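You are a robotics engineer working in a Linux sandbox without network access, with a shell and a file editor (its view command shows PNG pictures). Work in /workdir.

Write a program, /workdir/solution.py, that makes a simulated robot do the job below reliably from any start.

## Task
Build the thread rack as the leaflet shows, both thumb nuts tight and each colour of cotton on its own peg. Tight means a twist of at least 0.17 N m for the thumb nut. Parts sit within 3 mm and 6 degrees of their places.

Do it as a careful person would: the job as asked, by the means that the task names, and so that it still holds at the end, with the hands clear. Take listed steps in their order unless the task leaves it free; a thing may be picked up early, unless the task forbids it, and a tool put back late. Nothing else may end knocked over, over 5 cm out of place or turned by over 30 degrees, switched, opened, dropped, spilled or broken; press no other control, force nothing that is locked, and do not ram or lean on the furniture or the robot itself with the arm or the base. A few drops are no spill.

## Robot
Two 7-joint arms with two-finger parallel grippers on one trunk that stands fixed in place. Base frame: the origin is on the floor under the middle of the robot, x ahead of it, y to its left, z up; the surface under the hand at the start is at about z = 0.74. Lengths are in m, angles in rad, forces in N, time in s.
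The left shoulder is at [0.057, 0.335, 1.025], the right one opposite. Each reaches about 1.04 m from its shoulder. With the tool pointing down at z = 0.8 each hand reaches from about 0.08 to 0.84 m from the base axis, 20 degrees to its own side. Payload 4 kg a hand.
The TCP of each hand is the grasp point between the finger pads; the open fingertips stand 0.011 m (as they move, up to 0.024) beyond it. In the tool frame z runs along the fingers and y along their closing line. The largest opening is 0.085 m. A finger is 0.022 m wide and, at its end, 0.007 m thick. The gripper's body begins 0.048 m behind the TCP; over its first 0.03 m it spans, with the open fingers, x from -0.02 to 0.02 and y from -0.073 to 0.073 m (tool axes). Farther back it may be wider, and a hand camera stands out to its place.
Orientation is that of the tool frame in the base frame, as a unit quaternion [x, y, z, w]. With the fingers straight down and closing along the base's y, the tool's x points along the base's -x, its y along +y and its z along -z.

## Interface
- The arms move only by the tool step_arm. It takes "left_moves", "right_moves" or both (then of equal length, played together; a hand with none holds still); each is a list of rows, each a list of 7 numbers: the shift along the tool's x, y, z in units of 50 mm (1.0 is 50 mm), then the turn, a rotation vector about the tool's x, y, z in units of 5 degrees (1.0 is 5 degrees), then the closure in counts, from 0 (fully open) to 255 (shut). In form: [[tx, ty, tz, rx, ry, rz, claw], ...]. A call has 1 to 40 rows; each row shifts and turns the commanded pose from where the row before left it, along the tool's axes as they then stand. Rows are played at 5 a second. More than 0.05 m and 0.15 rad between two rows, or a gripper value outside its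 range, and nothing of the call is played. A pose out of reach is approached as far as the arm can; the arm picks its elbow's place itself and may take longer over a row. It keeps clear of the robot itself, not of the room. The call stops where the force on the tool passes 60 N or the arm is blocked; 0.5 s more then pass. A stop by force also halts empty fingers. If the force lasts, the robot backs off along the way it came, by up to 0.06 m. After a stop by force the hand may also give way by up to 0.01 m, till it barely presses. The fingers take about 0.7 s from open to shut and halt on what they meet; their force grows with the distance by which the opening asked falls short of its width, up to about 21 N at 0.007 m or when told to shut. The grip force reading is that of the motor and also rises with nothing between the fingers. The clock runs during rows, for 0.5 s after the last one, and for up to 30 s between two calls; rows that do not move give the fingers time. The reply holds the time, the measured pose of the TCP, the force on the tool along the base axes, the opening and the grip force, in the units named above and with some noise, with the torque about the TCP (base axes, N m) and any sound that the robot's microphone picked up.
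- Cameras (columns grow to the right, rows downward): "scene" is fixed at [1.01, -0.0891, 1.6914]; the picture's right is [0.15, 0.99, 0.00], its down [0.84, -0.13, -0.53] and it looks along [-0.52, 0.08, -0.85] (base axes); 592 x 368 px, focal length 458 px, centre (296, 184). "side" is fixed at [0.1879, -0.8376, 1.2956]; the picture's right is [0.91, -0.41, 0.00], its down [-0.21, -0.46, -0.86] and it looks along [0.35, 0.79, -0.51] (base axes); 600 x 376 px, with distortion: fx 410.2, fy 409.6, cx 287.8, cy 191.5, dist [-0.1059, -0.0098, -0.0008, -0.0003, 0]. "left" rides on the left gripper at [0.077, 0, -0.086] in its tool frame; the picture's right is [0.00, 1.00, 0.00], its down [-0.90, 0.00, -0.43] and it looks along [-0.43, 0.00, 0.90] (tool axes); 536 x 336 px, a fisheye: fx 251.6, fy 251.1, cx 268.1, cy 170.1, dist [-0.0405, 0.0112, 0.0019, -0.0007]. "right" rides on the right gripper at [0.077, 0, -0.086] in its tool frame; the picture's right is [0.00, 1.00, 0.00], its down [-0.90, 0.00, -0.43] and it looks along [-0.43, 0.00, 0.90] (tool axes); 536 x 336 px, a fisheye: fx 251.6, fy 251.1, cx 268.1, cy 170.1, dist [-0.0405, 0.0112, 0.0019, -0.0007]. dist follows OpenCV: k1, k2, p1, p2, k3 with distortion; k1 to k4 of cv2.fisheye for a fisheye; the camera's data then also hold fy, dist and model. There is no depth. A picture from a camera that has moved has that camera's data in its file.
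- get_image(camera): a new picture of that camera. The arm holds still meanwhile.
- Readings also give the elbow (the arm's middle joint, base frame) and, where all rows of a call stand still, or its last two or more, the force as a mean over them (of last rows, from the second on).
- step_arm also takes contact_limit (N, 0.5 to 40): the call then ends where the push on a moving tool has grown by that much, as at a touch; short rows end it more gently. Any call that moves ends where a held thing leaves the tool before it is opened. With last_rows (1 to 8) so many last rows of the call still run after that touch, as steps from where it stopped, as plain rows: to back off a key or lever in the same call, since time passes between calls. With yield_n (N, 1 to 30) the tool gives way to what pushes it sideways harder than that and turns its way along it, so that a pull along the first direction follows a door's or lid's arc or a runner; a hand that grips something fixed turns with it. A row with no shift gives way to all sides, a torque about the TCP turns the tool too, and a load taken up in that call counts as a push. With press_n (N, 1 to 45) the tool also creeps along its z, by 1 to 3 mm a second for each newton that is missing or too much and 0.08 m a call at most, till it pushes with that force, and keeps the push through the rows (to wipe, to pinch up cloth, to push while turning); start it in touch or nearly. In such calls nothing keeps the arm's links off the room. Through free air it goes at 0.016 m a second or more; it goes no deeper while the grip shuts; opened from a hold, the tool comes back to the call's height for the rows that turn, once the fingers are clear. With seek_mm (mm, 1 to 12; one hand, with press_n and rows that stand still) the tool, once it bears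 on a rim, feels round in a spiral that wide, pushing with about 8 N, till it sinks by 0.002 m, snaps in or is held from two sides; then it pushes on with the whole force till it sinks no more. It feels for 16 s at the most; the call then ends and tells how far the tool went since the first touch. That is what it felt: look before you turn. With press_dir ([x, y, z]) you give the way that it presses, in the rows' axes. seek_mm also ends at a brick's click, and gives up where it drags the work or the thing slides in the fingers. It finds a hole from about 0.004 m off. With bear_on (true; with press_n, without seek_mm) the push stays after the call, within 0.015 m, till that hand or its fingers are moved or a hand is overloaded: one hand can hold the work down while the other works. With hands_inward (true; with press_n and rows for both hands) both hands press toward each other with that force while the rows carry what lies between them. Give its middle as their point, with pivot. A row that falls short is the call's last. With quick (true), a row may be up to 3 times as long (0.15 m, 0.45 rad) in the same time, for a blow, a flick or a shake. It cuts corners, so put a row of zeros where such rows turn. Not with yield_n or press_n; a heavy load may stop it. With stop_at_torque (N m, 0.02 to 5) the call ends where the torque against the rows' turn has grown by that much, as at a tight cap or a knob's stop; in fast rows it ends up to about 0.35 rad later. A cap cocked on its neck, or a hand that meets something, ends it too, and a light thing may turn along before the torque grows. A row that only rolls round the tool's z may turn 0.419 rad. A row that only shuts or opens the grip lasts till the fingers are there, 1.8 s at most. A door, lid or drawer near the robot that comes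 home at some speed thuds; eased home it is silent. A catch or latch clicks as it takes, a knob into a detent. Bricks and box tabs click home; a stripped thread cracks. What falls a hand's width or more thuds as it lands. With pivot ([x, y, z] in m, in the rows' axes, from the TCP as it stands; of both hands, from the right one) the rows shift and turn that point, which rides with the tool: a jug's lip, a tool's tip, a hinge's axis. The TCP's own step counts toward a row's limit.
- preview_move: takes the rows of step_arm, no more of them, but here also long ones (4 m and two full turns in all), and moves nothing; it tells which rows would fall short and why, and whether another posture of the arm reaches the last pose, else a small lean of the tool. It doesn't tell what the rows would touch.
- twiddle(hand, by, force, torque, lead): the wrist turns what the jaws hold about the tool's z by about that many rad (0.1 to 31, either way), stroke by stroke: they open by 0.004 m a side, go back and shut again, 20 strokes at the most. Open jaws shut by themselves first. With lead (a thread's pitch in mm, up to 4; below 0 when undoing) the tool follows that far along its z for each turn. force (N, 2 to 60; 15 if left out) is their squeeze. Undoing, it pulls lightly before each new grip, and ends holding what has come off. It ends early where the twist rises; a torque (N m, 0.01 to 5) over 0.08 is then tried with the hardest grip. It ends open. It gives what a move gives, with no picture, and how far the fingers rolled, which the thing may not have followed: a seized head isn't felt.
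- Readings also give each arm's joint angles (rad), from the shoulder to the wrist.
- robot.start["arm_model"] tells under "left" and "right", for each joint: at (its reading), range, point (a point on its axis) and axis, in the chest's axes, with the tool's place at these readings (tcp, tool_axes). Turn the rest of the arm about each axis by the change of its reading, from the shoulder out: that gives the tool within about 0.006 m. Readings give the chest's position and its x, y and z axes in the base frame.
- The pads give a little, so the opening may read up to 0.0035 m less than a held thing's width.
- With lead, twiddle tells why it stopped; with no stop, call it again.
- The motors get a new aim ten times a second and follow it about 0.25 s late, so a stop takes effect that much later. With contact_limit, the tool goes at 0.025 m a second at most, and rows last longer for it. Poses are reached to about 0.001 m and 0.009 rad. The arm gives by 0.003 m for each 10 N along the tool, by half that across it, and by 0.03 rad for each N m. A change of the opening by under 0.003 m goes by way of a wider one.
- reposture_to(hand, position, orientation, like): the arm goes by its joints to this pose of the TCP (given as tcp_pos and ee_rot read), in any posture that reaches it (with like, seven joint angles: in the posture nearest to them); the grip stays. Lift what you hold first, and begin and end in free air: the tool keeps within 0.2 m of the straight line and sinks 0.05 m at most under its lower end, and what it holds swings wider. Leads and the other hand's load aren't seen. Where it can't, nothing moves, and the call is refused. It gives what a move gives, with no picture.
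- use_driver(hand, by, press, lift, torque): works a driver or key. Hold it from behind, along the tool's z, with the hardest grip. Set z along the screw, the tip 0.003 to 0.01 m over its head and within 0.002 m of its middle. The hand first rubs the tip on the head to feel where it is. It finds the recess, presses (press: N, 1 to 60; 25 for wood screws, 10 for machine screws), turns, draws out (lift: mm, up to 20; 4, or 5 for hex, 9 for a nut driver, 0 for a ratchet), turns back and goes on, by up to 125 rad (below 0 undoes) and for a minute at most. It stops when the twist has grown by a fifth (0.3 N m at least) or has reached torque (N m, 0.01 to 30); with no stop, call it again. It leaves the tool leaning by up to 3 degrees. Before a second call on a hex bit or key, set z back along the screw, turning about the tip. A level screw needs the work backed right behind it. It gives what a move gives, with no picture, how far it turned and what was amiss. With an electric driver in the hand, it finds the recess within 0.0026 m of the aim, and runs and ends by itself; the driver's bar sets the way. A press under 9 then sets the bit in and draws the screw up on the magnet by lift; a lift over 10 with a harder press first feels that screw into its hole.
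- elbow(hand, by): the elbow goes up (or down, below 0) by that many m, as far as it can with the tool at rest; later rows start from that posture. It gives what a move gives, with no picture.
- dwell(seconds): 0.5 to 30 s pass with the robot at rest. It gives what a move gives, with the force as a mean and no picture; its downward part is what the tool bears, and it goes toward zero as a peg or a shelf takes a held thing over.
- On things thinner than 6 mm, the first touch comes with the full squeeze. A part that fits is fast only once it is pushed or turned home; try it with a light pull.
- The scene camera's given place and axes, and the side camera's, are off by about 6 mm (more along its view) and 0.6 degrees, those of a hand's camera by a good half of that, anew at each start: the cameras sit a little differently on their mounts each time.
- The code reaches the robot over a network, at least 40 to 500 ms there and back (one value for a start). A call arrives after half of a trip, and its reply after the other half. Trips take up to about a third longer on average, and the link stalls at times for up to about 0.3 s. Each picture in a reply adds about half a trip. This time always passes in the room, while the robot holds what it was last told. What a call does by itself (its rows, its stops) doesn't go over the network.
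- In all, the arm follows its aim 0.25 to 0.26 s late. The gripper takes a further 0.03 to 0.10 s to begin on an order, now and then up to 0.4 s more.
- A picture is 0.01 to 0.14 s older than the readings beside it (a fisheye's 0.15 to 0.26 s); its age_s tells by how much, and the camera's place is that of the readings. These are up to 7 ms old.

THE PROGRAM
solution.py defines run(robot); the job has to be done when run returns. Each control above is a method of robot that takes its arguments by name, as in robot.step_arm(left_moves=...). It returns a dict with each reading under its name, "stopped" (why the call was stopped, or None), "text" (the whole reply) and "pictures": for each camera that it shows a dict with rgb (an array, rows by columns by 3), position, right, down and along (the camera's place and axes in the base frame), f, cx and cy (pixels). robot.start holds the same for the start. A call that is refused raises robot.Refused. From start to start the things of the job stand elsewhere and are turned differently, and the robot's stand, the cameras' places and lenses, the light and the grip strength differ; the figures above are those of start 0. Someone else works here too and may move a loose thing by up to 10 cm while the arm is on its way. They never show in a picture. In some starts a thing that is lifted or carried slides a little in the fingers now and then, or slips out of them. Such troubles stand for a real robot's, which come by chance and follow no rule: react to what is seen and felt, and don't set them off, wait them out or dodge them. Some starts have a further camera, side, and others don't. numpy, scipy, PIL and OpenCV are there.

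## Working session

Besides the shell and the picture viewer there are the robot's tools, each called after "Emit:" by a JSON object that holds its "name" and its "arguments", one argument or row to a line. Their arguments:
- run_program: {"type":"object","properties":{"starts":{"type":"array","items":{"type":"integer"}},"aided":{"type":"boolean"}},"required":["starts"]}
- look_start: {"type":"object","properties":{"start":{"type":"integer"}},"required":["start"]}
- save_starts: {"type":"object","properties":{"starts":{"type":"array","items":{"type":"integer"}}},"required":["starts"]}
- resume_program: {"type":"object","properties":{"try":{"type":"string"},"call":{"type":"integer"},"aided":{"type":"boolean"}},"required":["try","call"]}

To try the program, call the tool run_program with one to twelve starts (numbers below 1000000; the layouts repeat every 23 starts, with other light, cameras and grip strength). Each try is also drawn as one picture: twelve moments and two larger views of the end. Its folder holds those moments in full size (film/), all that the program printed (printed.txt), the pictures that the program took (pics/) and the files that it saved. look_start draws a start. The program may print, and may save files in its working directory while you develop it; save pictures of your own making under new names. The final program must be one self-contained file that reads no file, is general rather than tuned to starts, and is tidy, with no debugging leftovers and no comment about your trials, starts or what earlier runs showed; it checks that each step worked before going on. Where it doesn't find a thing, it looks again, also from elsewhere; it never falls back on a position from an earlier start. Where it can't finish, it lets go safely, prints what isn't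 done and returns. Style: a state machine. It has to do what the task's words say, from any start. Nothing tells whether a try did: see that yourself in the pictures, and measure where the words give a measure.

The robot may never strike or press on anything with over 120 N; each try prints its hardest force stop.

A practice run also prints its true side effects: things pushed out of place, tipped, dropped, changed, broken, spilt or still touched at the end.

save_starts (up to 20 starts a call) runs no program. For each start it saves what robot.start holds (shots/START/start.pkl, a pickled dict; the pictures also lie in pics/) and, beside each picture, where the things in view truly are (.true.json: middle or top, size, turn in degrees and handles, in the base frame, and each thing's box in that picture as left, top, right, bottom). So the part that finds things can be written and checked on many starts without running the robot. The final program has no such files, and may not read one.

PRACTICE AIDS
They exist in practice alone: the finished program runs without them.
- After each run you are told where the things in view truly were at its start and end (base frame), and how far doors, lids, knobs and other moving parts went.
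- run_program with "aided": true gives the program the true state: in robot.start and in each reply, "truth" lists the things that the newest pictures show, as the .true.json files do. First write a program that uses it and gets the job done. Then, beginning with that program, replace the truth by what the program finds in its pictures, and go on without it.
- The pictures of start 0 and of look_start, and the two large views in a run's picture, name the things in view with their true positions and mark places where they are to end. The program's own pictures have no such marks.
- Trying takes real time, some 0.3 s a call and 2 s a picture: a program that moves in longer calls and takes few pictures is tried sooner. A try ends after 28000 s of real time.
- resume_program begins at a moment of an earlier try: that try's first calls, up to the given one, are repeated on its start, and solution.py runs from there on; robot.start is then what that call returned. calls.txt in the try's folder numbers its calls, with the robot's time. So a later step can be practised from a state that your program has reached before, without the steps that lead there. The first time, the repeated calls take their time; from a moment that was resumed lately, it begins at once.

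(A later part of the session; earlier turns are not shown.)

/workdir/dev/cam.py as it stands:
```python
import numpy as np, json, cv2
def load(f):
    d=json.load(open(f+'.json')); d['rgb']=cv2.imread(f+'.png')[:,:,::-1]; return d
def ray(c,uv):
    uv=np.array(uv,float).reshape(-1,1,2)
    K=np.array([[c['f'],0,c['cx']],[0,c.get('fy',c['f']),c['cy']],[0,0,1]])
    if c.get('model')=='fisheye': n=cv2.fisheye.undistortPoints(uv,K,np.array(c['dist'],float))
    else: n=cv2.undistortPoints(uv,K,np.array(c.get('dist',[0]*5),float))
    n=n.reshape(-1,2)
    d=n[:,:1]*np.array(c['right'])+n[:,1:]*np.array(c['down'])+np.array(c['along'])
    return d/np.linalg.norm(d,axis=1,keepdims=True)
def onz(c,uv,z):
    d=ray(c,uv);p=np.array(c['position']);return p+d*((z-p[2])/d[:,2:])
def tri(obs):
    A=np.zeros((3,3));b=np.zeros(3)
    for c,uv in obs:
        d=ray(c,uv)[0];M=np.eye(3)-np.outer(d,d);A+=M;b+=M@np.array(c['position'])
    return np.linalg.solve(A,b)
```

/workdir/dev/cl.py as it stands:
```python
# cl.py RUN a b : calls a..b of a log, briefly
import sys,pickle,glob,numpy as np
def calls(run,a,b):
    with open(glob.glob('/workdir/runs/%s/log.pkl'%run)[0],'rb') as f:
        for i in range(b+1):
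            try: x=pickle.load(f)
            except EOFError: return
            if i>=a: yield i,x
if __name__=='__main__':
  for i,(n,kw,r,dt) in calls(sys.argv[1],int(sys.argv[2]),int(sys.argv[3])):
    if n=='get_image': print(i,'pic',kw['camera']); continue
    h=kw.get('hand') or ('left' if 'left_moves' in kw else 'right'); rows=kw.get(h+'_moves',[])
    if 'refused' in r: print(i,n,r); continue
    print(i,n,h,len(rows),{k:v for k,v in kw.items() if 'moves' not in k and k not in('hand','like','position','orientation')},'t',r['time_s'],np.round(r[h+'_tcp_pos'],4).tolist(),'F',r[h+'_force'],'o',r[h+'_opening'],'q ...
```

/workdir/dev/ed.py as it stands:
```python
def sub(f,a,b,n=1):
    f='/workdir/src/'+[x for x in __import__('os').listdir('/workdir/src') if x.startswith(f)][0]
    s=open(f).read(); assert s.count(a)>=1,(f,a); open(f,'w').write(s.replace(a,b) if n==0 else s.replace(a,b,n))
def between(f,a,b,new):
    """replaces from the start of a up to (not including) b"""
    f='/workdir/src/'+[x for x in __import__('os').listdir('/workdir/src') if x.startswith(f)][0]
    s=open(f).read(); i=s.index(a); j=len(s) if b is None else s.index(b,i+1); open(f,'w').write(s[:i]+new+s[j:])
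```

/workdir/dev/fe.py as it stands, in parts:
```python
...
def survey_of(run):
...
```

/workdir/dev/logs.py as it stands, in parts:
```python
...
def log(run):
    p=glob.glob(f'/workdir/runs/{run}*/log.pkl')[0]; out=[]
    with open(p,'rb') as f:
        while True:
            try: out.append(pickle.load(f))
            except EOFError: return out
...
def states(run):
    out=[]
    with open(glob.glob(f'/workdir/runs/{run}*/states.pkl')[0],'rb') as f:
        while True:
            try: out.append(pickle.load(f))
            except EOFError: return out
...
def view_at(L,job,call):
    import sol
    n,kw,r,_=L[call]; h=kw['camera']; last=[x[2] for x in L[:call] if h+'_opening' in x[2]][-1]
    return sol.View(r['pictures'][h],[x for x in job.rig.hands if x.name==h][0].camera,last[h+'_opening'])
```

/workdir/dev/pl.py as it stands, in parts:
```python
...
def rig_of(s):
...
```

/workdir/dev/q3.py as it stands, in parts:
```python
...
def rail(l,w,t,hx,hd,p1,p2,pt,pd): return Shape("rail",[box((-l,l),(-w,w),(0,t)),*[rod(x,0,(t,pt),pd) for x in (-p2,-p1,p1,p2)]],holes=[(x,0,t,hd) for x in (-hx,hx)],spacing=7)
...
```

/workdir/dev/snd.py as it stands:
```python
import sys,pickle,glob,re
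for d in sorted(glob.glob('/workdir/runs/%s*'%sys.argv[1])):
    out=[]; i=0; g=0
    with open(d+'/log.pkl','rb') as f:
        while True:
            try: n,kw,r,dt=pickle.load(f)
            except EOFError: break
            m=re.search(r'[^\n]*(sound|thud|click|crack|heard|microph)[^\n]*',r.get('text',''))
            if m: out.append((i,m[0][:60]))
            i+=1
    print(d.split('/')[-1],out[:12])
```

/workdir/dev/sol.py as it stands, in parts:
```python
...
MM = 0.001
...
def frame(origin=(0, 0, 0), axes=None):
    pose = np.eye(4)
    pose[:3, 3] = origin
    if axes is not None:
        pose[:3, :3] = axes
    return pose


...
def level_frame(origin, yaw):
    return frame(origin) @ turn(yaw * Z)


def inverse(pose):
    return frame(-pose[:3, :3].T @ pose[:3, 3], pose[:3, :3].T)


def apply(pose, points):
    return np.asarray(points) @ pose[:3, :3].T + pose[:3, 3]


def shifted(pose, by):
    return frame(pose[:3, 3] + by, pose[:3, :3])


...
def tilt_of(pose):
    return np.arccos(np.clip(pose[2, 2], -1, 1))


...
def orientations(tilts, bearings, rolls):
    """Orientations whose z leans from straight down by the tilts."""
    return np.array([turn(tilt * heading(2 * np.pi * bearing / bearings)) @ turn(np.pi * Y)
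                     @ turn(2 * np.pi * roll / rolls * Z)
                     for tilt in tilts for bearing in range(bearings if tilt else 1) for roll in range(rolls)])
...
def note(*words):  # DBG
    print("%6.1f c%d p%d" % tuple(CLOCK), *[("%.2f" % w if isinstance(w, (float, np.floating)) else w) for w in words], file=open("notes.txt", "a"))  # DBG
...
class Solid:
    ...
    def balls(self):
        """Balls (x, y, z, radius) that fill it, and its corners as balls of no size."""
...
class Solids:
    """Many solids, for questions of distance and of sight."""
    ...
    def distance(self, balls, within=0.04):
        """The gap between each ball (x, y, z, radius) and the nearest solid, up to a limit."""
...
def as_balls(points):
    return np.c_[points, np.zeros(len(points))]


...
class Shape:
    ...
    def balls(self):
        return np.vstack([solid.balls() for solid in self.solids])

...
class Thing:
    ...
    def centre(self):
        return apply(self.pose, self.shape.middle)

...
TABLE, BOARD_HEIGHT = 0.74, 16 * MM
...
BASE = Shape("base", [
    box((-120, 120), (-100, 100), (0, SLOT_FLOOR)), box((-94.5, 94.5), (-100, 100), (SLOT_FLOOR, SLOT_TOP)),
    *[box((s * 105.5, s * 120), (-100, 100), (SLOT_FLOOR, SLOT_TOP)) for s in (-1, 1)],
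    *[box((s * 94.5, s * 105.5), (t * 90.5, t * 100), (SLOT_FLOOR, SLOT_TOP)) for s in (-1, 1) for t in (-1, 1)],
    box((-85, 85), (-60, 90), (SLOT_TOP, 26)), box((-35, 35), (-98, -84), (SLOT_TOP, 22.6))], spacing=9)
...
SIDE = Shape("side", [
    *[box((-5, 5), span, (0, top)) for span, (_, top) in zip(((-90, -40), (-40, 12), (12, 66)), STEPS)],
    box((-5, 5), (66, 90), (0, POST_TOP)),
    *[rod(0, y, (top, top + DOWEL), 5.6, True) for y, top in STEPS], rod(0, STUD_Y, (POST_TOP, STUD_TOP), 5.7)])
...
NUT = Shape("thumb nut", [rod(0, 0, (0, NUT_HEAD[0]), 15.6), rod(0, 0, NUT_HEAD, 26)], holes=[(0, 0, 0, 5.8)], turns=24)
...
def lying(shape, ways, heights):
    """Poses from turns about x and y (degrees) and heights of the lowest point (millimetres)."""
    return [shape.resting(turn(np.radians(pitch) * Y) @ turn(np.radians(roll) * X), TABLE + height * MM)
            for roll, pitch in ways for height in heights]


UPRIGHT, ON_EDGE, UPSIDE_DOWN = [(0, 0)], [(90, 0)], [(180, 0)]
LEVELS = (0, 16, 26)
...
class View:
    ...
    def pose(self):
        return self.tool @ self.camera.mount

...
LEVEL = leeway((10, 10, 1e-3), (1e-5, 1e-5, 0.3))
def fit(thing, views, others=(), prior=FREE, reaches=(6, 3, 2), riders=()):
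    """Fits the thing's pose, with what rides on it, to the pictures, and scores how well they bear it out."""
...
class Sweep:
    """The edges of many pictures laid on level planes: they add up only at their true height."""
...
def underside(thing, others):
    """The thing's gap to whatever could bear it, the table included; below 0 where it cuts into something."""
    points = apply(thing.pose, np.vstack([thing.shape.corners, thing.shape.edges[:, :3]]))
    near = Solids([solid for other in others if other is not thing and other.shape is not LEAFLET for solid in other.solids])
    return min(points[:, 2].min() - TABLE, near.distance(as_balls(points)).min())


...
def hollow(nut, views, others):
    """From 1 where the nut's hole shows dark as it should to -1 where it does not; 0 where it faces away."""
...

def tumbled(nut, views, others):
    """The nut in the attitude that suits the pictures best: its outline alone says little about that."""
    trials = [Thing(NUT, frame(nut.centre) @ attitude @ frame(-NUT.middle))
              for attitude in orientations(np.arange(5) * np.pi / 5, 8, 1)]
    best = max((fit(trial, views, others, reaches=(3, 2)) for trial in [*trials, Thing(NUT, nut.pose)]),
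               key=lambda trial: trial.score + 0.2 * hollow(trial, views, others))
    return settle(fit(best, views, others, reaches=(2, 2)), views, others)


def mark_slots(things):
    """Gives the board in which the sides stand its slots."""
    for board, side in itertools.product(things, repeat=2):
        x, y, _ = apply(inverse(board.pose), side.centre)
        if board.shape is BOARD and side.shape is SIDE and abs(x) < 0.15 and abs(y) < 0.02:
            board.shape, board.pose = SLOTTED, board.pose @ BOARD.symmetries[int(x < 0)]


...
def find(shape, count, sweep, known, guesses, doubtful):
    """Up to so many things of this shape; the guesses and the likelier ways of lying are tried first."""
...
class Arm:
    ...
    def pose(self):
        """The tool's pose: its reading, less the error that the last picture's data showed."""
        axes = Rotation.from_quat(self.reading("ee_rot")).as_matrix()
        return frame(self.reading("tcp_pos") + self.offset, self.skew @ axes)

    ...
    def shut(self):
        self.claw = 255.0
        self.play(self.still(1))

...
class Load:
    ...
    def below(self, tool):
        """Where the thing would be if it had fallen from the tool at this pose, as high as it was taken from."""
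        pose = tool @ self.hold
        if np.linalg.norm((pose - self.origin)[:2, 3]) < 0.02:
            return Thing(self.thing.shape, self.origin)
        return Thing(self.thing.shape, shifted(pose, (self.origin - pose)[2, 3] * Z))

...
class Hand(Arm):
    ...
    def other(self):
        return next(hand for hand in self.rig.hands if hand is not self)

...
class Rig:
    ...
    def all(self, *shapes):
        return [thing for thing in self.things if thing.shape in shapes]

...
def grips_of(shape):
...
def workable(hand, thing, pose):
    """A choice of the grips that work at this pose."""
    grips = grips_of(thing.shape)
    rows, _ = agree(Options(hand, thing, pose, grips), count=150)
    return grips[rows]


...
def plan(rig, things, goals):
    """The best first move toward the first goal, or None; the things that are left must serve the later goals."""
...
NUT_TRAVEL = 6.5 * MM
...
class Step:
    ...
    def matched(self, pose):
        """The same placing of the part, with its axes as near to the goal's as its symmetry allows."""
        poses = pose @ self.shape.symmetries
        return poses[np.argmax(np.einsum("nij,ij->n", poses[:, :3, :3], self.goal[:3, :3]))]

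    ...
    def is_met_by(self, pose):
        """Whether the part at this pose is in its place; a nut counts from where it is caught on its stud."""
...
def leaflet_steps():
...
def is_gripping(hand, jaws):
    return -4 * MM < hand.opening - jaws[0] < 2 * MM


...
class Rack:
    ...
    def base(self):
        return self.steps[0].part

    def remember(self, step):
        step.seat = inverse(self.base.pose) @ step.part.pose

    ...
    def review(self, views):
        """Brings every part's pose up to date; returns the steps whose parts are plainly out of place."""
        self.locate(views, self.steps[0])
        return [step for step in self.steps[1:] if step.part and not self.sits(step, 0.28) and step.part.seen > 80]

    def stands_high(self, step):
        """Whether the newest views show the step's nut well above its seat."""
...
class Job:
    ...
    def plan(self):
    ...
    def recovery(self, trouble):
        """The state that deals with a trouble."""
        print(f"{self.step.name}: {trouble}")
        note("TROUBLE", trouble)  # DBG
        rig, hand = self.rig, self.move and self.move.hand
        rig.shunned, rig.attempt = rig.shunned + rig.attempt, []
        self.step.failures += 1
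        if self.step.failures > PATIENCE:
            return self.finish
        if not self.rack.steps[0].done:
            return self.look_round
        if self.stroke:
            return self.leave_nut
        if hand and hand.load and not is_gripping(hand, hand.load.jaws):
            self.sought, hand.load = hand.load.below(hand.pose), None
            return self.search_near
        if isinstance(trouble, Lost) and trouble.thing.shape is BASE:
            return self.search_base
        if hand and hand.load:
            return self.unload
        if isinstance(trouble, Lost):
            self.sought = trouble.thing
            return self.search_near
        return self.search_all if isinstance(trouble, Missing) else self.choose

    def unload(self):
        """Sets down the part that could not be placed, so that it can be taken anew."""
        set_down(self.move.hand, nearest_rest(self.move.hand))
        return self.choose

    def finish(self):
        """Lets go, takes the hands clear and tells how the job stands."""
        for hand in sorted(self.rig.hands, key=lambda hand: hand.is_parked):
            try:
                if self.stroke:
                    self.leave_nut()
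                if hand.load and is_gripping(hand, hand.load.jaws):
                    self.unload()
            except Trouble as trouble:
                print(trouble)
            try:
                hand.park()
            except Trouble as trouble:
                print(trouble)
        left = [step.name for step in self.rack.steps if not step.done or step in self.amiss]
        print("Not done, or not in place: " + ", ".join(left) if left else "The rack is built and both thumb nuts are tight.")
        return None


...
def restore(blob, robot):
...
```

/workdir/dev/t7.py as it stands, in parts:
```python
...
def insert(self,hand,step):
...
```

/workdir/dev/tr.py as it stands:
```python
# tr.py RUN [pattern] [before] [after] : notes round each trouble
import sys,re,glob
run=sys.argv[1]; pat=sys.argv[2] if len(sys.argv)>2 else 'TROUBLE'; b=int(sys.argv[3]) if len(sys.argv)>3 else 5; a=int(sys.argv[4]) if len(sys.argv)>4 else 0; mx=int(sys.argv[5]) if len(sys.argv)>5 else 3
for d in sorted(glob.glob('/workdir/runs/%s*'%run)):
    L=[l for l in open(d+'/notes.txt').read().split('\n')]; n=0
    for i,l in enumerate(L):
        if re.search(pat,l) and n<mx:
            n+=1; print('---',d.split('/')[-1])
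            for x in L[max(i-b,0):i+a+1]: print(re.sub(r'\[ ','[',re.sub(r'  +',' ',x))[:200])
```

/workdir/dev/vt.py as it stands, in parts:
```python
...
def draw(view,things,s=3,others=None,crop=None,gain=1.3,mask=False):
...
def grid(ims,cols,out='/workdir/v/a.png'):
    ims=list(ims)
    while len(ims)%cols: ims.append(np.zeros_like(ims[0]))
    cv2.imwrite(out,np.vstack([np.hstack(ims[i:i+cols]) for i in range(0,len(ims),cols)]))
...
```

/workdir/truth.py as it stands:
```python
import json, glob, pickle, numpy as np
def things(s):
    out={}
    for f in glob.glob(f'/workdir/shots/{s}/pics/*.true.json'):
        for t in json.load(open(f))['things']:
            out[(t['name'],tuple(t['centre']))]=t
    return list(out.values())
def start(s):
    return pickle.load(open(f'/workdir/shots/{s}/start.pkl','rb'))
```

```bash
cd /workdir && cat > dev/e21.py <<'E'
from ed import *
sub('80','''            self.sought, hand.load = hand.load.below(hand.pose), None
            return self.search_near
        if isinstance''','''            return self.mind_load
        if isinstance''')
sub('80','''    def unload(self):''','''    def mind_load(self):
        """Finds out whether the load has fallen out of the fingers or has only twisted in them."""
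        hand = self.move.hand
        hand.shut()
        if hand.opening > 1.5 * MM:
            hand.load.jaws = hand.opening + np.array([0, 10 * MM])
            return self.unload
        self.sought, hand.load = hand.load.below(hand.pose), None
        return self.search_near

    def unload(self):''')
sub('80','if hand.load and is_gripping(hand, hand.load.jaws):\n                    self.unload()','if hand.load and hand.opening > 1.5 * MM:\n                    self.unload()')
between('34','def tumbled(','def mark_slots','''def is_borne(thing, others):
    """Whether the thing stands over the table or on another thing, without cutting into any."""
    foot = np.r_[thing.centre[:2], apply(thing.pose, thing.shape.corners)[:, 2].min() - MM]
    solids = Solids([solid for other in others if other is not thing for solid in other.solids])
    return (foot[2] < TABLE or solids.distance(as_balls([foot]))[0] < 0) and underside(thing, others) > -2 * MM


def tumbled(nut, views, others):
    """The nut in the attitude that suits the pictures best; its outline says little, so lying flat is preferred."""
    def merit(trial):
        return trial.score + 0.2 * hollow(trial, views, others)

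    sight = np.mean([view.pose[:3, 3] for view in views], axis=0) - nut.centre
    flat = [Thing(NUT, rest) for rest in lying(NUT, UPRIGHT + UPSIDE_DOWN, LEVELS) for _ in range(2)]
    for trial, share in zip(flat, itertools.cycle((0, 1))):
        way = nut.centre - trial.centre
        trial.pose = shifted(trial.pose, (way - share * sight * way[2] / sight[2]) * [1, 1, 0])
    flat = [trial for trial in flat if is_borne(fit(trial, views, others, LEVEL, (4, 2, 2)), others)]
    askew = [Thing(NUT, frame(nut.centre) @ attitude @ frame(-NUT.middle))
             for attitude in orientations(np.arange(5) * np.pi / 5, 8, 1)]
    askew = max((fit(trial, views, others, reaches=(3, 2)) for trial in [*askew, Thing(NUT, nut.pose)]), key=merit)
    fit(askew, views, others, reaches=(2, 2))
    note("tumbled", [(round(merit(t), 2), int(t.centre[2] / MM), int(np.degrees(tilt_of(t.pose)))) for t in [*sorted(flat, key=merit)[-2:], askew]], nut.centre / MM)  # DBG
    return max([*flat, askew], key=lambda trial: merit(trial) - 0.07 * (trial is askew))


''')
E
cd dev && python3 e21.py && cd .. && python3 build.py --log --nosol && cat > dev/fn.py <<'E'
# nut finder on logged surveys
from fe import *
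for run in sys.argv[1:]:
    job,V,T=survey_of(run); t0=time.time(); old=job.rig.all(NUT)
    known=[t for t in job.rig.things if t.shape is not NUT]
    N=[]; sol.note=lambda *a:N.append(a)
    f=find(NUT,2,Sweep(V,job.rig.area),known,[],True)
    print(run,'%.0fs'%(time.time()-t0),[(round(x.score,2),(x.centre/MM).astype(int).tolist(),int(np.degrees(tilt_of(x.pose)))) for x in f],[[(float(a),b,c) for a,b,c in n[1]] for n in N if n[0]=='tumbled'][:4],flush=True)
E
cd dev; (python3 fn.py 019_start23 017_start0 018_start4 018_start5 018_start11 018_start14 018_start15 018_start20 018_start22 018_start9 018_start10 > /tmp/f1.txt 2>&1 &); python3 fn.py 019_start{24,29,31,32,35,39,40,41,42,44,45} > /tmp/f2.txt 2>&1; sleep 20; cat /tmp/f1.txt /tmp/f2.txt | cut -c1-330
```

```text
019_start23 5s [(0.52, [632, 106, 748], 0), (0.48, [481, 387, 748], 0)] [[(0.52, 748, 0), (0.52, 748, 0), (0.55, 747, 6)], [(0.48, 748, 0), (0.48, 748, 0), (0.48, 748, 5)]]
017_start0 6s [(0.54, [631, 105, 748], 0), (0.46, [480, 387, 748], 0)] [[(0.54, 748, 0), (0.54, 748, 0), (0.54, 748, 5)], [(0.46, 748, 0), (0.46, 748, 0), (0.37, 759, 3)]]
018_start4 5s [(0.51, [537, -13, 755], 132), (0.44, [793, 79, 748], 0)] [[(0.43, 748, 0), (0.44, 748, 0), (0.46, 747, 4)], [(0.37, 748, 0), (0.37, 748, 0), (0.71, 755, 132)]]
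018_start5 5s [(0.67, [570, 472, 748], 180), (0.63, [520, 328, 764], 0)] [[(0.87, 748, 180), (0.87, 748, 180), (0.87, 749, 178)], [(0.63, 764, 0), (0.63, 764, 0), (0.65, 764, 4)]]
018_start11 5s [(0.65, [479, 348, 764], 0), (0.6, [350, 297, 748], 180)] [[(0.8, 748, 180), (0.8, 748, 180), (0.83, 749, 177)], [(0.65, 764, 0), (0.65, 764, 0), (0.67, 764, 3)]]
018_start14 6s [(0.5, [587, 383, 764], 0), (0.46, [387, 457, 748], 0)] [[(0.46, 748, 0), (0.46, 748, 0), (0.5, 747, 5)], [(0.5, 764, 0), (0.5, 764, 0), (0.52, 765, 4)]]
018_start15 6s [(0.7, [401, 128, 764], 0), (0.51, [512, -18, 748], 0)] [[(0.51, 748, 0), (0.51, 748, 0), (0.54, 748, 11)], [(0.7, 764, 0), (0.7, 764, 0), (0.72, 765, 4)]]
018_start20 5s [(0.58, [373, 133, 748], 0), (0.5, [545, 511, 748], 0)] [[(0.5, 748, 0), (0.5, 748, 0), (0.52, 747, 0)], [(0.58, 748, 0), (0.58, 748, 0), (0.58, 748, 0)]]
018_start22 5s [(0.63, [437, 218, 764], 0), (0.51, [791, 136, 748], 0)] [[(0.51, 748, 0), (0.51, 748, 0), (0.51, 748, 0)], [(0.63, 764, 0), (0.63, 764, 0), (0.67, 764, 5)]]
018_start9 5s [(0.52, [417, 88, 764], 0), (0.48, [338, 331, 748], 0)] [[(0.47, 748, 0), (0.48, 748, 0), (0.49, 748, 4)], [(0.52, 764, 0), (0.52, 764, 0), (0.53, 764, 1)]]
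018_start10 4s [(0.61, [663, -433, 748], 0), (0.45, [349, 38, 748], 0)] [[(0.61, 748, 0), (0.61, 748, 0), (0.62, 748, 3)], [(0.45, 748, 0), (0.45, 748, 0), (0.51, 745, 7)]]
019_start24 5s [(0.5, [256, 196, 748], 0), (0.5, [479, 87, 748], 0)] [[(0.5, 748, 0), (0.5, 748, 0), (0.5, 748, 1)], [(0.5, 748, 0), (0.5, 748, 0), (0.51, 748, 7)]]
019_start29 4s [(0.64, [416, 2, 748], 0), (0.63, [631, -68, 746], 3)] [[(0.64, 748, 0), (0.64, 748, 0), (0.65, 748, 2)], [(0.55, 748, 0), (0.55, 748, 0), (0.63, 746, 3)]]
019_start31 5s [(0.57, [363, -127, 764], 0), (0.5, [561, -327, 748], 0)] [[(0.5, 748, 0), (0.5, 748, 0), (0.51, 749, 6)], [(0.57, 764, 0), (0.57, 764, 0), (0.59, 765, 5)]]
019_start32 5s [(0.54, [417, 88, 764], 0), (0.51, [337, 331, 748], 0)] [[(0.51, 748, 0), (0.51, 748, 0), (0.54, 748, 4)], [(0.53, 764, 0), (0.54, 764, 0), (0.54, 763, 2)]]
019_start35 5s [(0.57, [543, -4, 748], 0), (0.53, [364, -235, 764], 0)] [[(0.57, 748, 0), (0.57, 748, 0), (0.58, 748, 0)], [(0.53, 764, 0), (0.53, 764, 0), (0.56, 765, 6)]]
019_start39 5s [(0.63, [630, 302, 764], 0), (0.61, [562, 241, 764], 0)] [[(0.63, 764, 0), (0.63, 764, 0), (0.65, 763, 2)], [(0.61, 764, 0), (0.61, 764, 0), (0.62, 764, 2)]]
019_start40 5s [(0.57, [281, 15, 764], 0), (0.57, [564, -178, 748], 0)] [[(0.57, 748, 0), (0.57, 748, 0), (0.59, 747, 4)], [(0.57, 764, 0), (0.57, 764, 0), (0.57, 765, 3)]]
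019_start41 5s [(0.57, [357, -260, 764], 0), (0.56, [584, -228, 764], 0)] [[(0.57, 764, 0), (0.57, 764, 0), (0.62, 764, 6)], [(0.56, 764, 0), (0.56, 764, 0), (0.58, 764, 1)]]
019_start42 4s [(0.6, [609, -427, 748], 0), (0.52, [303, -40, 764], 0)] [[(0.59, 748, 0), (0.6, 748, 0), (0.61, 748, 3)], [(0.52, 764, 0), (0.52, 764, 0), (0.52, 765, 4)]]
019_start44 5s [(0.67, [574, -65, 764], 0), (0.59, [304, -288, 748], 0)] [[(0.59, 748, 0), (0.59, 748, 0), (0.6, 749, 6)], [(0.67, 764, 0), (0.67, 764, 0), (0.66, 764, 1)]]
019_start45 5s [(0.63, [436, 218, 764], 0), (0.51, [790, 136, 748], 0)] [[(0.51, 748, 0), (0.51, 748, 0), (0.52, 748, 1)], [(0.63, 764, 0), (0.63, 764, 0), (0.62, 765, 3)]]
```

```bash
cd /workdir && cat > dev/e22.py <<'E'
from ed import *
sub('34','''    return max([*flat, askew], key=lambda trial: merit(trial) - 0.07 * (trial is askew))''','''    doubt = 0.15 if abs(askew.pose[2, 2]) > 0.97 else 0.07
    return max([*flat, askew], key=lambda trial: merit(trial) - doubt * (trial is askew))''')
E
cd dev && python3 e22.py && cd .. && python3 build.py --log --nosol; cat > dev/fs.py <<'E'
# plans for a side that lies flat
from pl import *
def flat_cases(run,n=4):
    rng=np.random.default_rng(1)
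    for k in range(n):
        rig=rig_of(run); S=leaflet_steps(); S[0].part=rig.all(BASE)[0]
        side=rig.all(SIDE)[0]; base=rig.all(BASE)[0]
        others=[t for t in rig.things if t is not side]; solids=Solids([s for t in others for s in t.solids])
        for _ in range(3000):
            rest=lying(SIDE,[(0,90 if rng.random()<.5 else -90)],[rng.choice([0,16,26])])[0]; rest=shifted(rest,-apply(rest,SIDE.middle)*[1,1,0])
            c=between(frame(side.centre),frame(base.centre),rng.random())[:3,3]*[1,1,0]+rng.normal(0,.06,3)*[1,1,0]
            t=Thing(SIDE,level_frame(c,rng.random()*6.28)@rest)
            if is_borne(t,others) and underside(t,others)>-0.0005 and solids.distance(np.c_[apply(t.pose,SIDE.balls[:,:3]),SIDE.balls[:,3]]).min()>-0.0005: break
        side.pose=t.pose; out=[]
        G=grips_of(SIDE); out.append('workable %s'%[len(workable(h,side,side.pose).costs) for h in rig.hands])
        for j in range(3):
            t0=time.time(); m=plan(rig,[side],[S[1].goal])
            if m is None: out.append('NONE'); break
            g=inverse(side.pose)@m.grasp
            out.append('%s %.1f p%.0f grip%s z%s j%.0f (%.0fs)%s'%(m.hand.name[0],m.cost,np.degrees(np.pi-tilt_of(m.grasp)),(g[:3,3]/MM).round(),g[:3,2].round(2),m.jaws[1]/MM,time.time()-t0,'' if m.stop is None else ' via%s t%.0f'%(m.stop[:3,3].round(2),np.degrees(tilt_of(m.stop)))))
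            if m.stop is None: break
            side.pose=m.stop
        print(run,t.centre.round(3),' | '.join(out),flush=True)
if __name__=='__main__':
    for run in sys.argv[1:]: flat_cases(run)
E
cd dev; timeout 500 python3 fs.py 019_start29 019_start35 019_start24 2>&1 | cut -c1-260; python3 snd.py 019_start23 | head; python3 snd.py 019_start31 | head
```

```text
019_start29 [ 0.4   -0.464  0.771] workable [0, 5] | r 8.8 p0 grip[-21.  78. 135.] z[ 1. -0. -0.] j33 (3s) via[ 0.6  -0.15  0.74] t0 | r 1.7 p15 grip[ 0. 23. 82.] z[ 0.    0.26 -0.97] j24 (0s)
019_start29 [ 0.611 -0.708  0.761] workable [0, 0] | NONE
019_start29 [ 0.476 -0.419  0.771] workable [0, 4] | r 9.2 p0 grip[-21.  78. 135.] z[ 1. -0. -0.] j33 (3s) via[ 0.33 -0.71  0.76] t0 | r 1.6 p15 grip[ 0. 23. 82.] z[ 0.    0.26 -0.97] j24 (0s)
019_start29 [ 0.487 -0.51   0.771] workable [0, 23] | r 7.1 p15 grip[-21.  78. 141.] z[ 0.97  0.   -0.26] j33 (3s) via[ 0.6  -0.15  0.74] t0 | r 1.7 p15 grip[ 0. 23. 82.] z[ 0.    0.26 -0.97] j24 (0s)
019_start35 [ 0.46  -0.409  0.771] workable [0, 6] | r 7.9 p15 grip[-21.  78. 141.] z[ 0.97 -0.   -0.26] j33 (0s)
019_start35 [ 0.507 -0.491  0.771] workable [0, 27] | r 5.8 p15 grip[ 21.  78. 141.] z[-0.97  0.   -0.26] j33 (0s)
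019_start35 [ 0.473 -0.4    0.771] workable [0, 4] | r 8.9 p15 grip[-21.  78. 141.] z[ 0.97  0.   -0.26] j33 (0s)
019_start35 [ 0.461 -0.4    0.771] workable [0, 8] | r 8.0 p15 grip[-21.  78. 141.] z[ 0.97  0.   -0.26] j33 (0s)
019_start24 [0.622 0.04  0.771] workable [3, 0] | l 8.2 p0 grip[-21.  78. 135.] z[ 1. -0. -0.] j33 (0s)
019_start24 [0.702 0.09  0.771] workable [3, 4] | r 7.6 p0 grip[-21.  78. 135.] z[ 1. -0. -0.] j33 (0s)
019_start24 [0.698 0.086 0.771] workable [2, 6] | r 7.2 p0 grip[-21.  78. 135.] z[ 1. -0. -0.] j33 (0s)
019_start24 [0.627 0.077 0.771] workable [4, 1] | l 10.1 p0 grip[ 21.  78. 135.] z[-1.  0. -0.] j33 (5s) via[ 0.76 -0.09  0.76] t0 | r 2.3 p15 grip[ -0.  81. 150.] z[-0.   -0.26 -0.97] j24 (0s)
019_start23 [(452, 'heard: thud')]
019_start31 []
```

```bash
cd /workdir/dev && sed -i 's/\[rng.choice(\[0,16,26\])\]/[LV[k]]/; s/^def flat_cases/LV=[0,0,16,0]\ndef flat_cases/; s/rng.normal(0,.06,3)/rng.normal(0,.1,3)/' fs.py && timeout 550 python3 fs.py 019_start29 019_start35 019_start24 2>&1 | cut -c1-260; cd ..; python3 dev/tr.py 019_start23 "met something" 4 0 2 | cut -c1-150;  python3 dev/tr.py 019_start31 "met something" 4 0 2 | cut -c1-150
```

```text
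019_start29 [ 0.701 -0.806  0.745] workable [0, 0] | NONE
019_start29 [ 0.712 -0.827  0.745] workable [0, 2] | r 10.4 p15 grip[ 23.  78. 141.] z[-0.97  0.   -0.26] j33 (5s) via[ 0.37 -0.51  0.74] t0 | r 1.7 p15 grip[ 0. 23. 82.] z[ 0.    0.26 -0.97] j24 (0s)
019_start29 [ 0.384 -0.809  0.761] workable [0, 24] | r 7.3 p0 grip[ 14.  78. 135.] z[-1.  0. -0.] j33 (5s) via[ 0.47 -0.43  0.77] t0 | r 1.8 p15 grip[ 0. 23. 82.] z[ 0.    0.26 -0.97] j24 (0s)
019_start29 [ 0.788 -0.595  0.745] workable [0, 0] | NONE
019_start35 [ 0.788 -0.463  0.745] workable [0, 0] | NONE
019_start35 [ 0.444 -0.881  0.745] workable [0, 0] | NONE
019_start35 [ 0.553 -0.821  0.761] workable [0, 0] | NONE
019_start35 [ 0.766 -0.741  0.745] workable [0, 0] | NONE
019_start24 [1.109 0.099 0.745] workable [0, 0] | NONE
019_start24 [0.997 0.059 0.745] workable [0, 0] | NONE
019_start24 [ 1.012 -0.159  0.761] workable [0, 0] | NONE
019_start24 [0.902 0.111 0.745] workable [0, 0] | NONE
--- 019_start23
 428.3 c264 p106 down None [-0.2 0.6 -0.1 -0.2 0. 0.2] [0.1 -0.2 0.4]
 429.5 c265 p106 shut 26.90 [-0.1 0.1 0.2]
 431.7 c267 p107 hold grey reel firm 0.30 58 [0.3 0.2 0.2 0. -0. 0. ] loose 0.30 58 [0.3 0.2 0.2 0. -0. 0. ]
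 431.7 c267 p107 == place grey reel cpu 48
 435.5 c269 p107 TROUBLE the right hand met something on its way
--- 019_start23
 715.4 c448 p171 down None [0.5 -0.8 -0.3 0.1 -0.3 0.2] [-0.3 -0.3 0.1]
 716.5 c449 p171 shut 26.50 [-0.1 0.2 0.3]
 718.7 c451 p172 hold orange reel firm 0.54 84 [-0.4 0.3 0. -0. -0. -0. ] loose 0.54 84 [-0.4 0.3 0. -0. -0. -0. ]
 718.7 c451 p172 == place orange reel cpu 67
 723.5 c453 p172 TROUBLE the left hand met something on its way
--- 019_start31
 400.9 c202 p83 down None [-0.3 0.5 1.4 -0.1 0.1 -0. ] [0.6 0.4 -0.3]
 402.2 c203 p83 shut 34.10 [-0. -0.1 0.3]
 404.7 c205 p84 hold rail firm 0.58 129 [-0.1 0.4 -0. 0.1 -0. -0. ] loose 0.62 127 [0.1 0.4 -0.6 0.2 -0.4 -0. ]
 404.7 c205 p84 == place middle rail cpu 43
 409.4 c207 p84 TROUBLE the right hand met something on its way
--- 019_start31
 483.5 c250 p100 down None [-0.3 -0.4 -1.4 -0.2 0. 0.2] [0.1 -0.5 0.5]
 485.3 c251 p100 shut 34.00 [-0.2 0.1 0. ]
 487.8 c253 p101 hold rail firm 0.55 128 [0.2 0.4 -0. 0.2 -0.1 -0.3] loose 0.55 131 [-0.7 0.4 1.3 0.4 -1.1 -0.1]
 487.8 c253 p101 == place top rail cpu 46
 492.6 c255 p101 TROUBLE the right hand met something on its way
```

```bash
cd /workdir; for x in "23 266 269" "23 450 453" "31 204 207" "31 252 255"; do set -- $x; python3 dev/cl.py 019_start$1 $2 $3 -t | grep -v pic | sed 's/q \[[^]]*\]//' | cut -c1-260; echo; done
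```

```text
266 step_arm right 8 {} t 431.7 [0.4054, 0.3873, 0.8263] F [0.1, 0.3, -0.2] o 0.0269   |
268 step_arm right 13 {} t 434.1 [0.5213, 0.2012, 0.901] F [0.1, -1.4, 1.4] o 0.0  stopped in row 8 (right hand): the held thing left the tool; the commanded pose is now the measured one |stopped in row 8 (right hand): the held thing left the tool; the command
269 step_arm right 4 {} t 435.5 [0.5211, 0.2034, 0.9304] F [-0.3, -0.5, 0.1] o 0.0   |

450 step_arm left 8 {} t 718.7 [0.3687, 0.3429, 0.819] F [-0.6, 0.0, 0.2] o 0.0265   |
452 step_arm left 14 {} t 722.1 [0.5814, -0.0031, 0.9803] F [-1.5, -3.3, -1.9] o 0.0  stopped in row 13 (left hand): the held thing left the tool; the commanded pose is now the measured one |heard: thud / stopped in row 13 (left hand): the held thing left the 
453 step_arm left 4 {} t 723.5 [0.583, 0.0006, 1.0093] F [0.7, 0.1, -0.1] o 0.0   |

204 step_arm right 8 {} t 404.7 [0.428, -0.7397, 0.8224] F [-0.1, 1.2, -0.3] o 0.0341   |
206 step_arm right 13 {} t 407.5 [0.4365, -0.6368, 0.9875] F [0.9, 2.3, 2.9] o 0.0003  stopped in row 7 (right hand): the held thing left the tool; the commanded pose is now the measured one |stopped in row 7 (right hand): the held thing left the tool; the com
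207 step_arm right 4 {} t 409.4 [0.4347, -0.6387, 1.0153] F [-0.2, -0.3, 0.4] o 0.0003   |

252 step_arm right 8 {} t 487.8 [0.2752, -0.7945, 0.8245] F [1.2, 0.5, -0.6] o 0.034   |
254 step_arm right 11 {} t 491.0 [0.4112, -0.5756, 0.9846] F [0.6, -0.2, 0.3] o 0.0002  stopped in row 9 (right hand): the held thing left the tool; the commanded pose is now the measured one |stopped in row 9 (right hand): the held thing left the tool; the co
255 step_arm right 4 {} t 492.6 [0.4104, -0.5793, 1.0129] F [0.2, -0.8, 0.1] o 0.0002   |
```

```bash
cd /workdir/dev && cat > rv.py <<'E'
# replay the first final inspection of a run with the present code
from vt import *
from logs import *
for run in sys.argv[1:]:
    S=states(run); idx=[i for i,s in enumerate(S) if s[1]=='inspect' and 'nut' in s[2]]
    if not idx: continue
    i=idx[0]; L=log(run); job=sol.restore(S[i][3],None); c1=S[i+1][0] if i+1<len(S) else len(L)-1
    V=[view_at(L,job,c) for c in range(S[i][0]+1,c1+1) if L[c][0]=='get_image']
    if '019' in run:
      for st in job.rack.steps[1:]:
        if st.part: st.part.pose=st.goal; job.rack.remember(st)
    N=[]; sol.note=lambda *a:N.append(a)
    bad=job.rack.review(V); hi=[job.rack.stands_high(s) for s in job.rack.steps[-2:]]
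    ref=[n for n in N if n[0]=='  refit']; ast=[n for n in N if n[0]=='  astray']
    print(run,len(V),[s.name for s in bad],hi,[(round(n[2],2),round(n[3],2),n[4]) for n in N if n[0]=='  high'],'min score %.2f'%min(n[2] for n in ref),'max gain %.2f'%max(a[1]-n[2] for a,n in zip(ast,ref)),'max miss',[round(float(np.abs(n[-1]).max()),1) for n in ref[:5]],round(float(max(np.abs(n[-1]).max() for n in ref[5:])),1),'astray',round(float(max(np.abs(n[-1]).max() for n in ast[:-2])),1),flush=True)
E
python3 rv.py 019_start{24,29,31,32,35,40,41,42,44,45} 2>&1 | cut -c1-260
```

```text
019_start24 6 [] [False, False] [(0.56, 0.3, 84), (0.43, 0.31, 167)] min score 0.44 max gain 0.13 max miss [0.3, 0.6, 0.9, 0.9, 1.5] 1.3 astray 2.0
019_start29 6 [] [False, False] [(0.57, 0.27, 170), (0.56, 0.31, 83)] min score 0.56 max gain 0.09 max miss [0.8, 0.8, 1.4, 0.6, 1.1] 1.0 astray 1.5
019_start31 6 [] [False, False] [(0.56, 0.25, 282), (0.49, 0.24, 164)] min score 0.49 max gain 0.11 max miss [0.5, 0.8, 0.8, 1.2, 0.6] 1.5 astray 1.8
019_start32 6 [] [False, False] [(0.61, 0.24, 124), (0.58, 0.27, 174)] min score 0.55 max gain 0.11 max miss [0.5, 1.3, 0.8, 1.0, 0.7] 1.0 astray 2.1
019_start35 6 ['bottom rail'] [False, False] [(0.52, 0.31, 219), (0.52, 0.28, 166)] min score 0.51 max gain 0.16 max miss [0.4, 0.7, 0.2, 1.1, 0.9] 1.0 astray 3.7
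019_start40 6 [] [False, False] [(0.53, 0.23, 223), (0.53, 0.33, 151)] min score 0.49 max gain 0.16 max miss [0.5, 0.5, 1.2, 0.8, 0.5] 1.2 astray 1.6
019_start41 6 [] [False, False] [(0.59, 0.28, 215), (0.56, 0.31, 166)] min score 0.55 max gain 0.21 max miss [0.2, 0.5, 1.0, 0.8, 0.9] 1.0 astray 1.4
019_start42 6 [] [False, False] [(0.6, 0.34, 220), (0.63, 0.29, 166)] min score 0.58 max gain 0.14 max miss [1.0, 0.7, 1.4, 1.0, 1.3] 1.3 astray 2.2
019_start44 6 [] [False, False] [(0.57, 0.32, 200), (0.57, 0.31, 166)] min score 0.55 max gain 0.17 max miss [0.9, 0.2, 0.9, 0.8, 1.1] 0.8 astray 2.5
019_start45 6 [] [False, False] [(0.53, 0.27, 123), (0.52, 0.31, 191)] min score 0.52 max gain 0.11 max miss [0.4, 1.0, 1.0, 1.2, 1.0] 0.8 astray 1.9
```

```bash
cd /workdir/dev && cat > /tmp/a.py <<'E'
import sys; sys.path.insert(0,'/workdir/dev')
from vt import *
from logs import *
np.set_printoptions(precision=1)
ims=[]
for run in ('019_start35','019_start44'):
    S=states(run); i=[i for i,s in enumerate(S) if s[1]=='inspect' and 'nut' in s[2]][0]
    L=log(run); job=sol.restore(S[i][3],None); c1=S[i+1][0]
    V=[view_at(L,job,c) for c in range(S[i][0]+1,c1+1) if L[c][0]=='get_image']
    for st in job.rack.steps[1:]:
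        st.part.pose=st.goal; job.rack.remember(st)
    N=[]; sol.note=lambda *a:N.append(a); job.rack.review(V)
    for n in N[5:11]: print(n)
    st=job.rack.steps[3]; rail=st.part
    if run.endswith('35'):
      for v in V:
        for e in (-1,1):
            ims.append(draw(v,[rail],s=4,crop=(apply(rail.pose,[e*0.09,0,0.005]),48),others=job.rig.things))
grid(ims,4)
E
python3 /tmp/a.py
```

```text
('  refit', 'bottom rail', 0.5762685787981505, 1822, array([ 0.4, -0.7,  0. ,  0. , -0. , -0.1]), 'off', array([ 0.2, -0. ,  0. ,  0.2, -0.2,  0. ]))
('  astray', 0.6666105630270065, array([ 0.4, -1.7, -3.7,  0.3, -0.1,  0.9]))
('  refit', 'middle rail', 0.6381415398627025, 2397, array([ 0. ,  0.4,  0. , -0.3,  0. , -0.2]), 'off', array([-0. ,  1.1,  0. , -0. ,  0.9,  0. ]))
('  astray', 0.6693375562768694, array([ 0.1, -0.4, -1.4,  0.1, -0.3, -0.7]))
('  refit', 'top rail', 0.6403997996770399, 2246, array([-0.2,  0.1,  0. , -0.3, -0. , -0.2]), 'off', array([-0.1,  0.9,  0. , -0.1,  0.4,  0. ]))
('  astray', 0.801556200089552, array([ 0. ,  0.5, -0.2,  0. ,  0.4,  0. ]))
('  refit', 'bottom rail', 0.6525981192463273, 1740, array([ 0.5, -0.9,  0. ,  0.1, -0. ,  0.2]), 'off', array([ 0.9, -0.8,  0. ,  0.9, -0.7,  0. ]))
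('  astray', 0.7005163902493444, array([ 0.3, -1.9, -2.5,  0.3,  0.1,  0.7]))
('  refit', 'middle rail', 0.6901717926731585, 2224, array([-0.1,  0.5,  0. , -0.2,  0. ,  0.1]), 'off', array([0.3, 0.8, 0. , 0.3, 0.5, 0. ]))
('  astray', 0.6859372664475208, array([ 0.2, -0.7, -1.4,  0.2, -0.6,  0.5]))
('  refit', 'top rail', 0.6663301880646084, 2101, array([-0. , -0.1,  0. ,  0.1, -0. , -0.4]), 'off', array([ 0.4,  1.1,  0. ,  0.4, -1. ,  0. ]))
('  astray', 0.8368837783517777, array([ 0.1,  0.7, -0.8,  0.1, -0.1,  0.5]))
```

View /workdir/v/a.png

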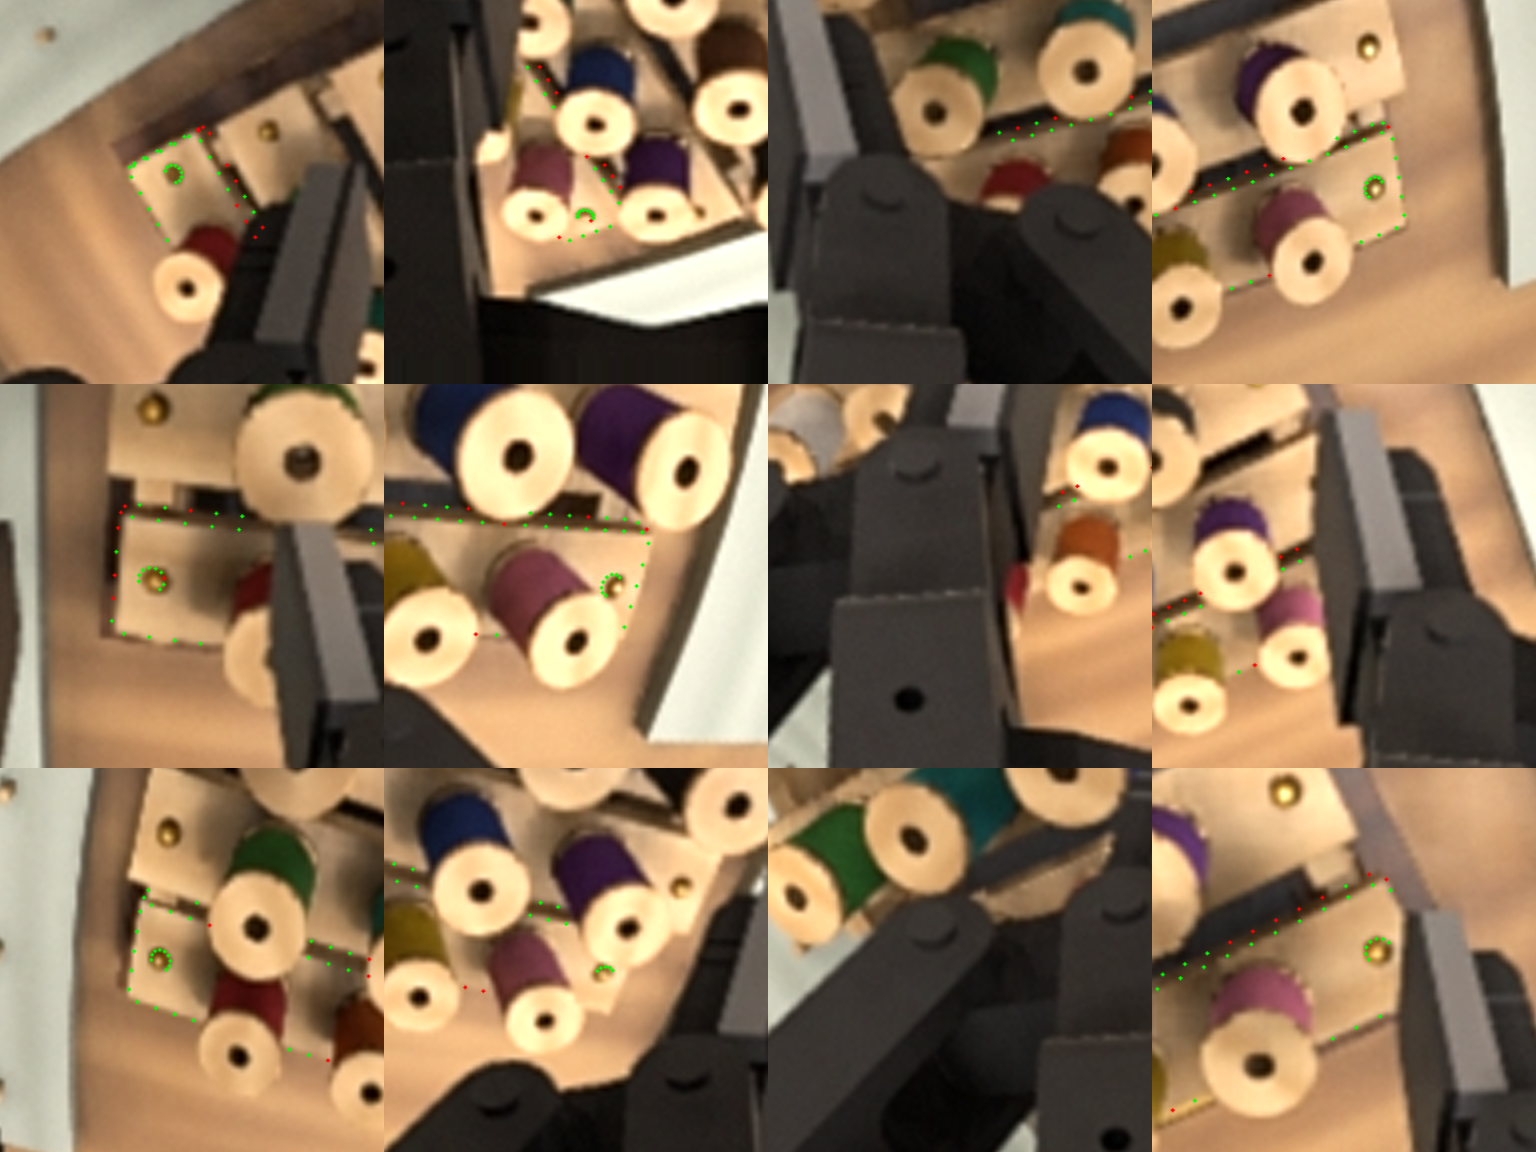

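```bash
cd /workdir && cat > dev/e23.py <<'E'
from ed import *
between('65','    def is_met_by(self, pose):','def leaflet_steps','''    def is_met_by(self, pose):
        """Whether the part at this pose is in its place; none can lie deeper, and a nut counts from the start of its thread."""
        misses, is_nut = self.misses(pose), self.shape is NUT
        misses[:, 2] = np.maximum(misses[:, 2] - is_nut * NUT_TRAVEL, 0)
        return np.linalg.norm(misses, axis=1).max() < (2.5 + 1.5 * is_nut) * MM and tilt_of(self.matched(pose)) < 0.1


''')
E
cd dev && python3 e23.py && cd .. && python3 build.py --log --cap=2800 --real=5000 && python3 dev/lint.py | grep -v "unused local"; cat dev/dry.py; mkdir -p /tmp/dryrun; cd /tmp/dryrun; rm -f notes.txt; timeout 500 python3 /workdir/dev/dry.py 7 2>&1 | tail -15 | cut -c1-200
```

```text
UNDEFINED run RESUME
UNDEFINED run SKIP
UNDEFINED call CAP
UNDEFINED call REAL
unused _run
unused persistent_id
unused persistent_load
attrs? []
# dry run of the job with the kinematic stand-in and no vision
from q16 import *
import io,contextlib
def dry(s,verbose=False):
    rig=setup(s); f=rig.robot; job=Job(f); job.rig=rig; job.rack.rig=rig
    job.rack.steps[0].part=rig.all(BASE)[0]; job.rack.steps[0].part.placed=True; job.rack.steps[0].done=True
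    pic=f.start['pictures']['left']
    def get_image(camera):
        P=f.P[camera]@MOUNT; f.r['time_s']+=.5
        return {'pictures':{camera:{**pic,'position':P[:3,3],'right':P[:3,0],'down':P[:3,1],'along':P[:3,2]}}}
    f.get_image=get_image; old=f.step_arm
    def step_arm(**kw):
        r=old(**kw); r['stopped']=None; sol.CLOCK[0]=r['time_s']
        for h in rig.hands:
            w=26*MM if job.step and job.step.part and job.step.shape is NUT else job.move.jaws[0] if job.move and job.move.hand is h else 0
            if h.claw>claw_for(w): r[h.name+'_opening']=w-MM
            r[h.name+'_torque']=[0,0,0.3*(h.claw==255)]
        if 'stop_at_torque' in kw and kw['stop_at_torque']>.2: r['stopped']='torque'
        if kw.get('contact_limit')==4 and job.step.shape is NUT and job.move.hand.load: r['stopped']='touch'
        return r
    f.step_arm=step_arm
    def nofit(thing,*a,**k): thing.score=.6; return thing
    sol.Fitting.feel_thread=lambda s,o:None; sol.fit=nofit; job.snapshot=lambda st:None
    job.take_stock=lambda *a,**k:None
    job.rack.steps[-1].failures=0
    b=io.StringIO()
    with contextlib.redirect_stdout(sys.stdout if verbose else b): job.run(job.choose)
    print(s,'t',round(f.r['time_s']),'cpu',round(time.process_time()))
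    for l in b.getvalue().splitlines():
        if not re.match(r' *[\d.]+ c\d+ p',l) or ' stroke ' in l or (' plan ' in l and 'stop None' not in l): print('  ',l[:170])
if __name__=='__main__':
    for s in sys.argv[1:]:
        if s!='-v': dry(int(s),'-v' in sys.argv)
7 t 2264 cpu 33
   left thumb nut: the left thumb nut turns without getting tight
   left thumb nut: the left thumb nut turns without getting tight
   left thumb nut: the left thumb nut turns without getting tight
   left thumb nut: the left thumb nut turns without getting tight
   left thumb nut: the left thumb nut turns without getting tight
   left thumb nut: the left thumb nut turns without getting tight
   left thumb nut: the left thumb nut turns without getting tight
   left thumb nut: the left thumb nut turns without getting tight
   left thumb nut: the left thumb nut turns without getting tight
   Not done, or not in place: left thumb nut, right thumb nut
```

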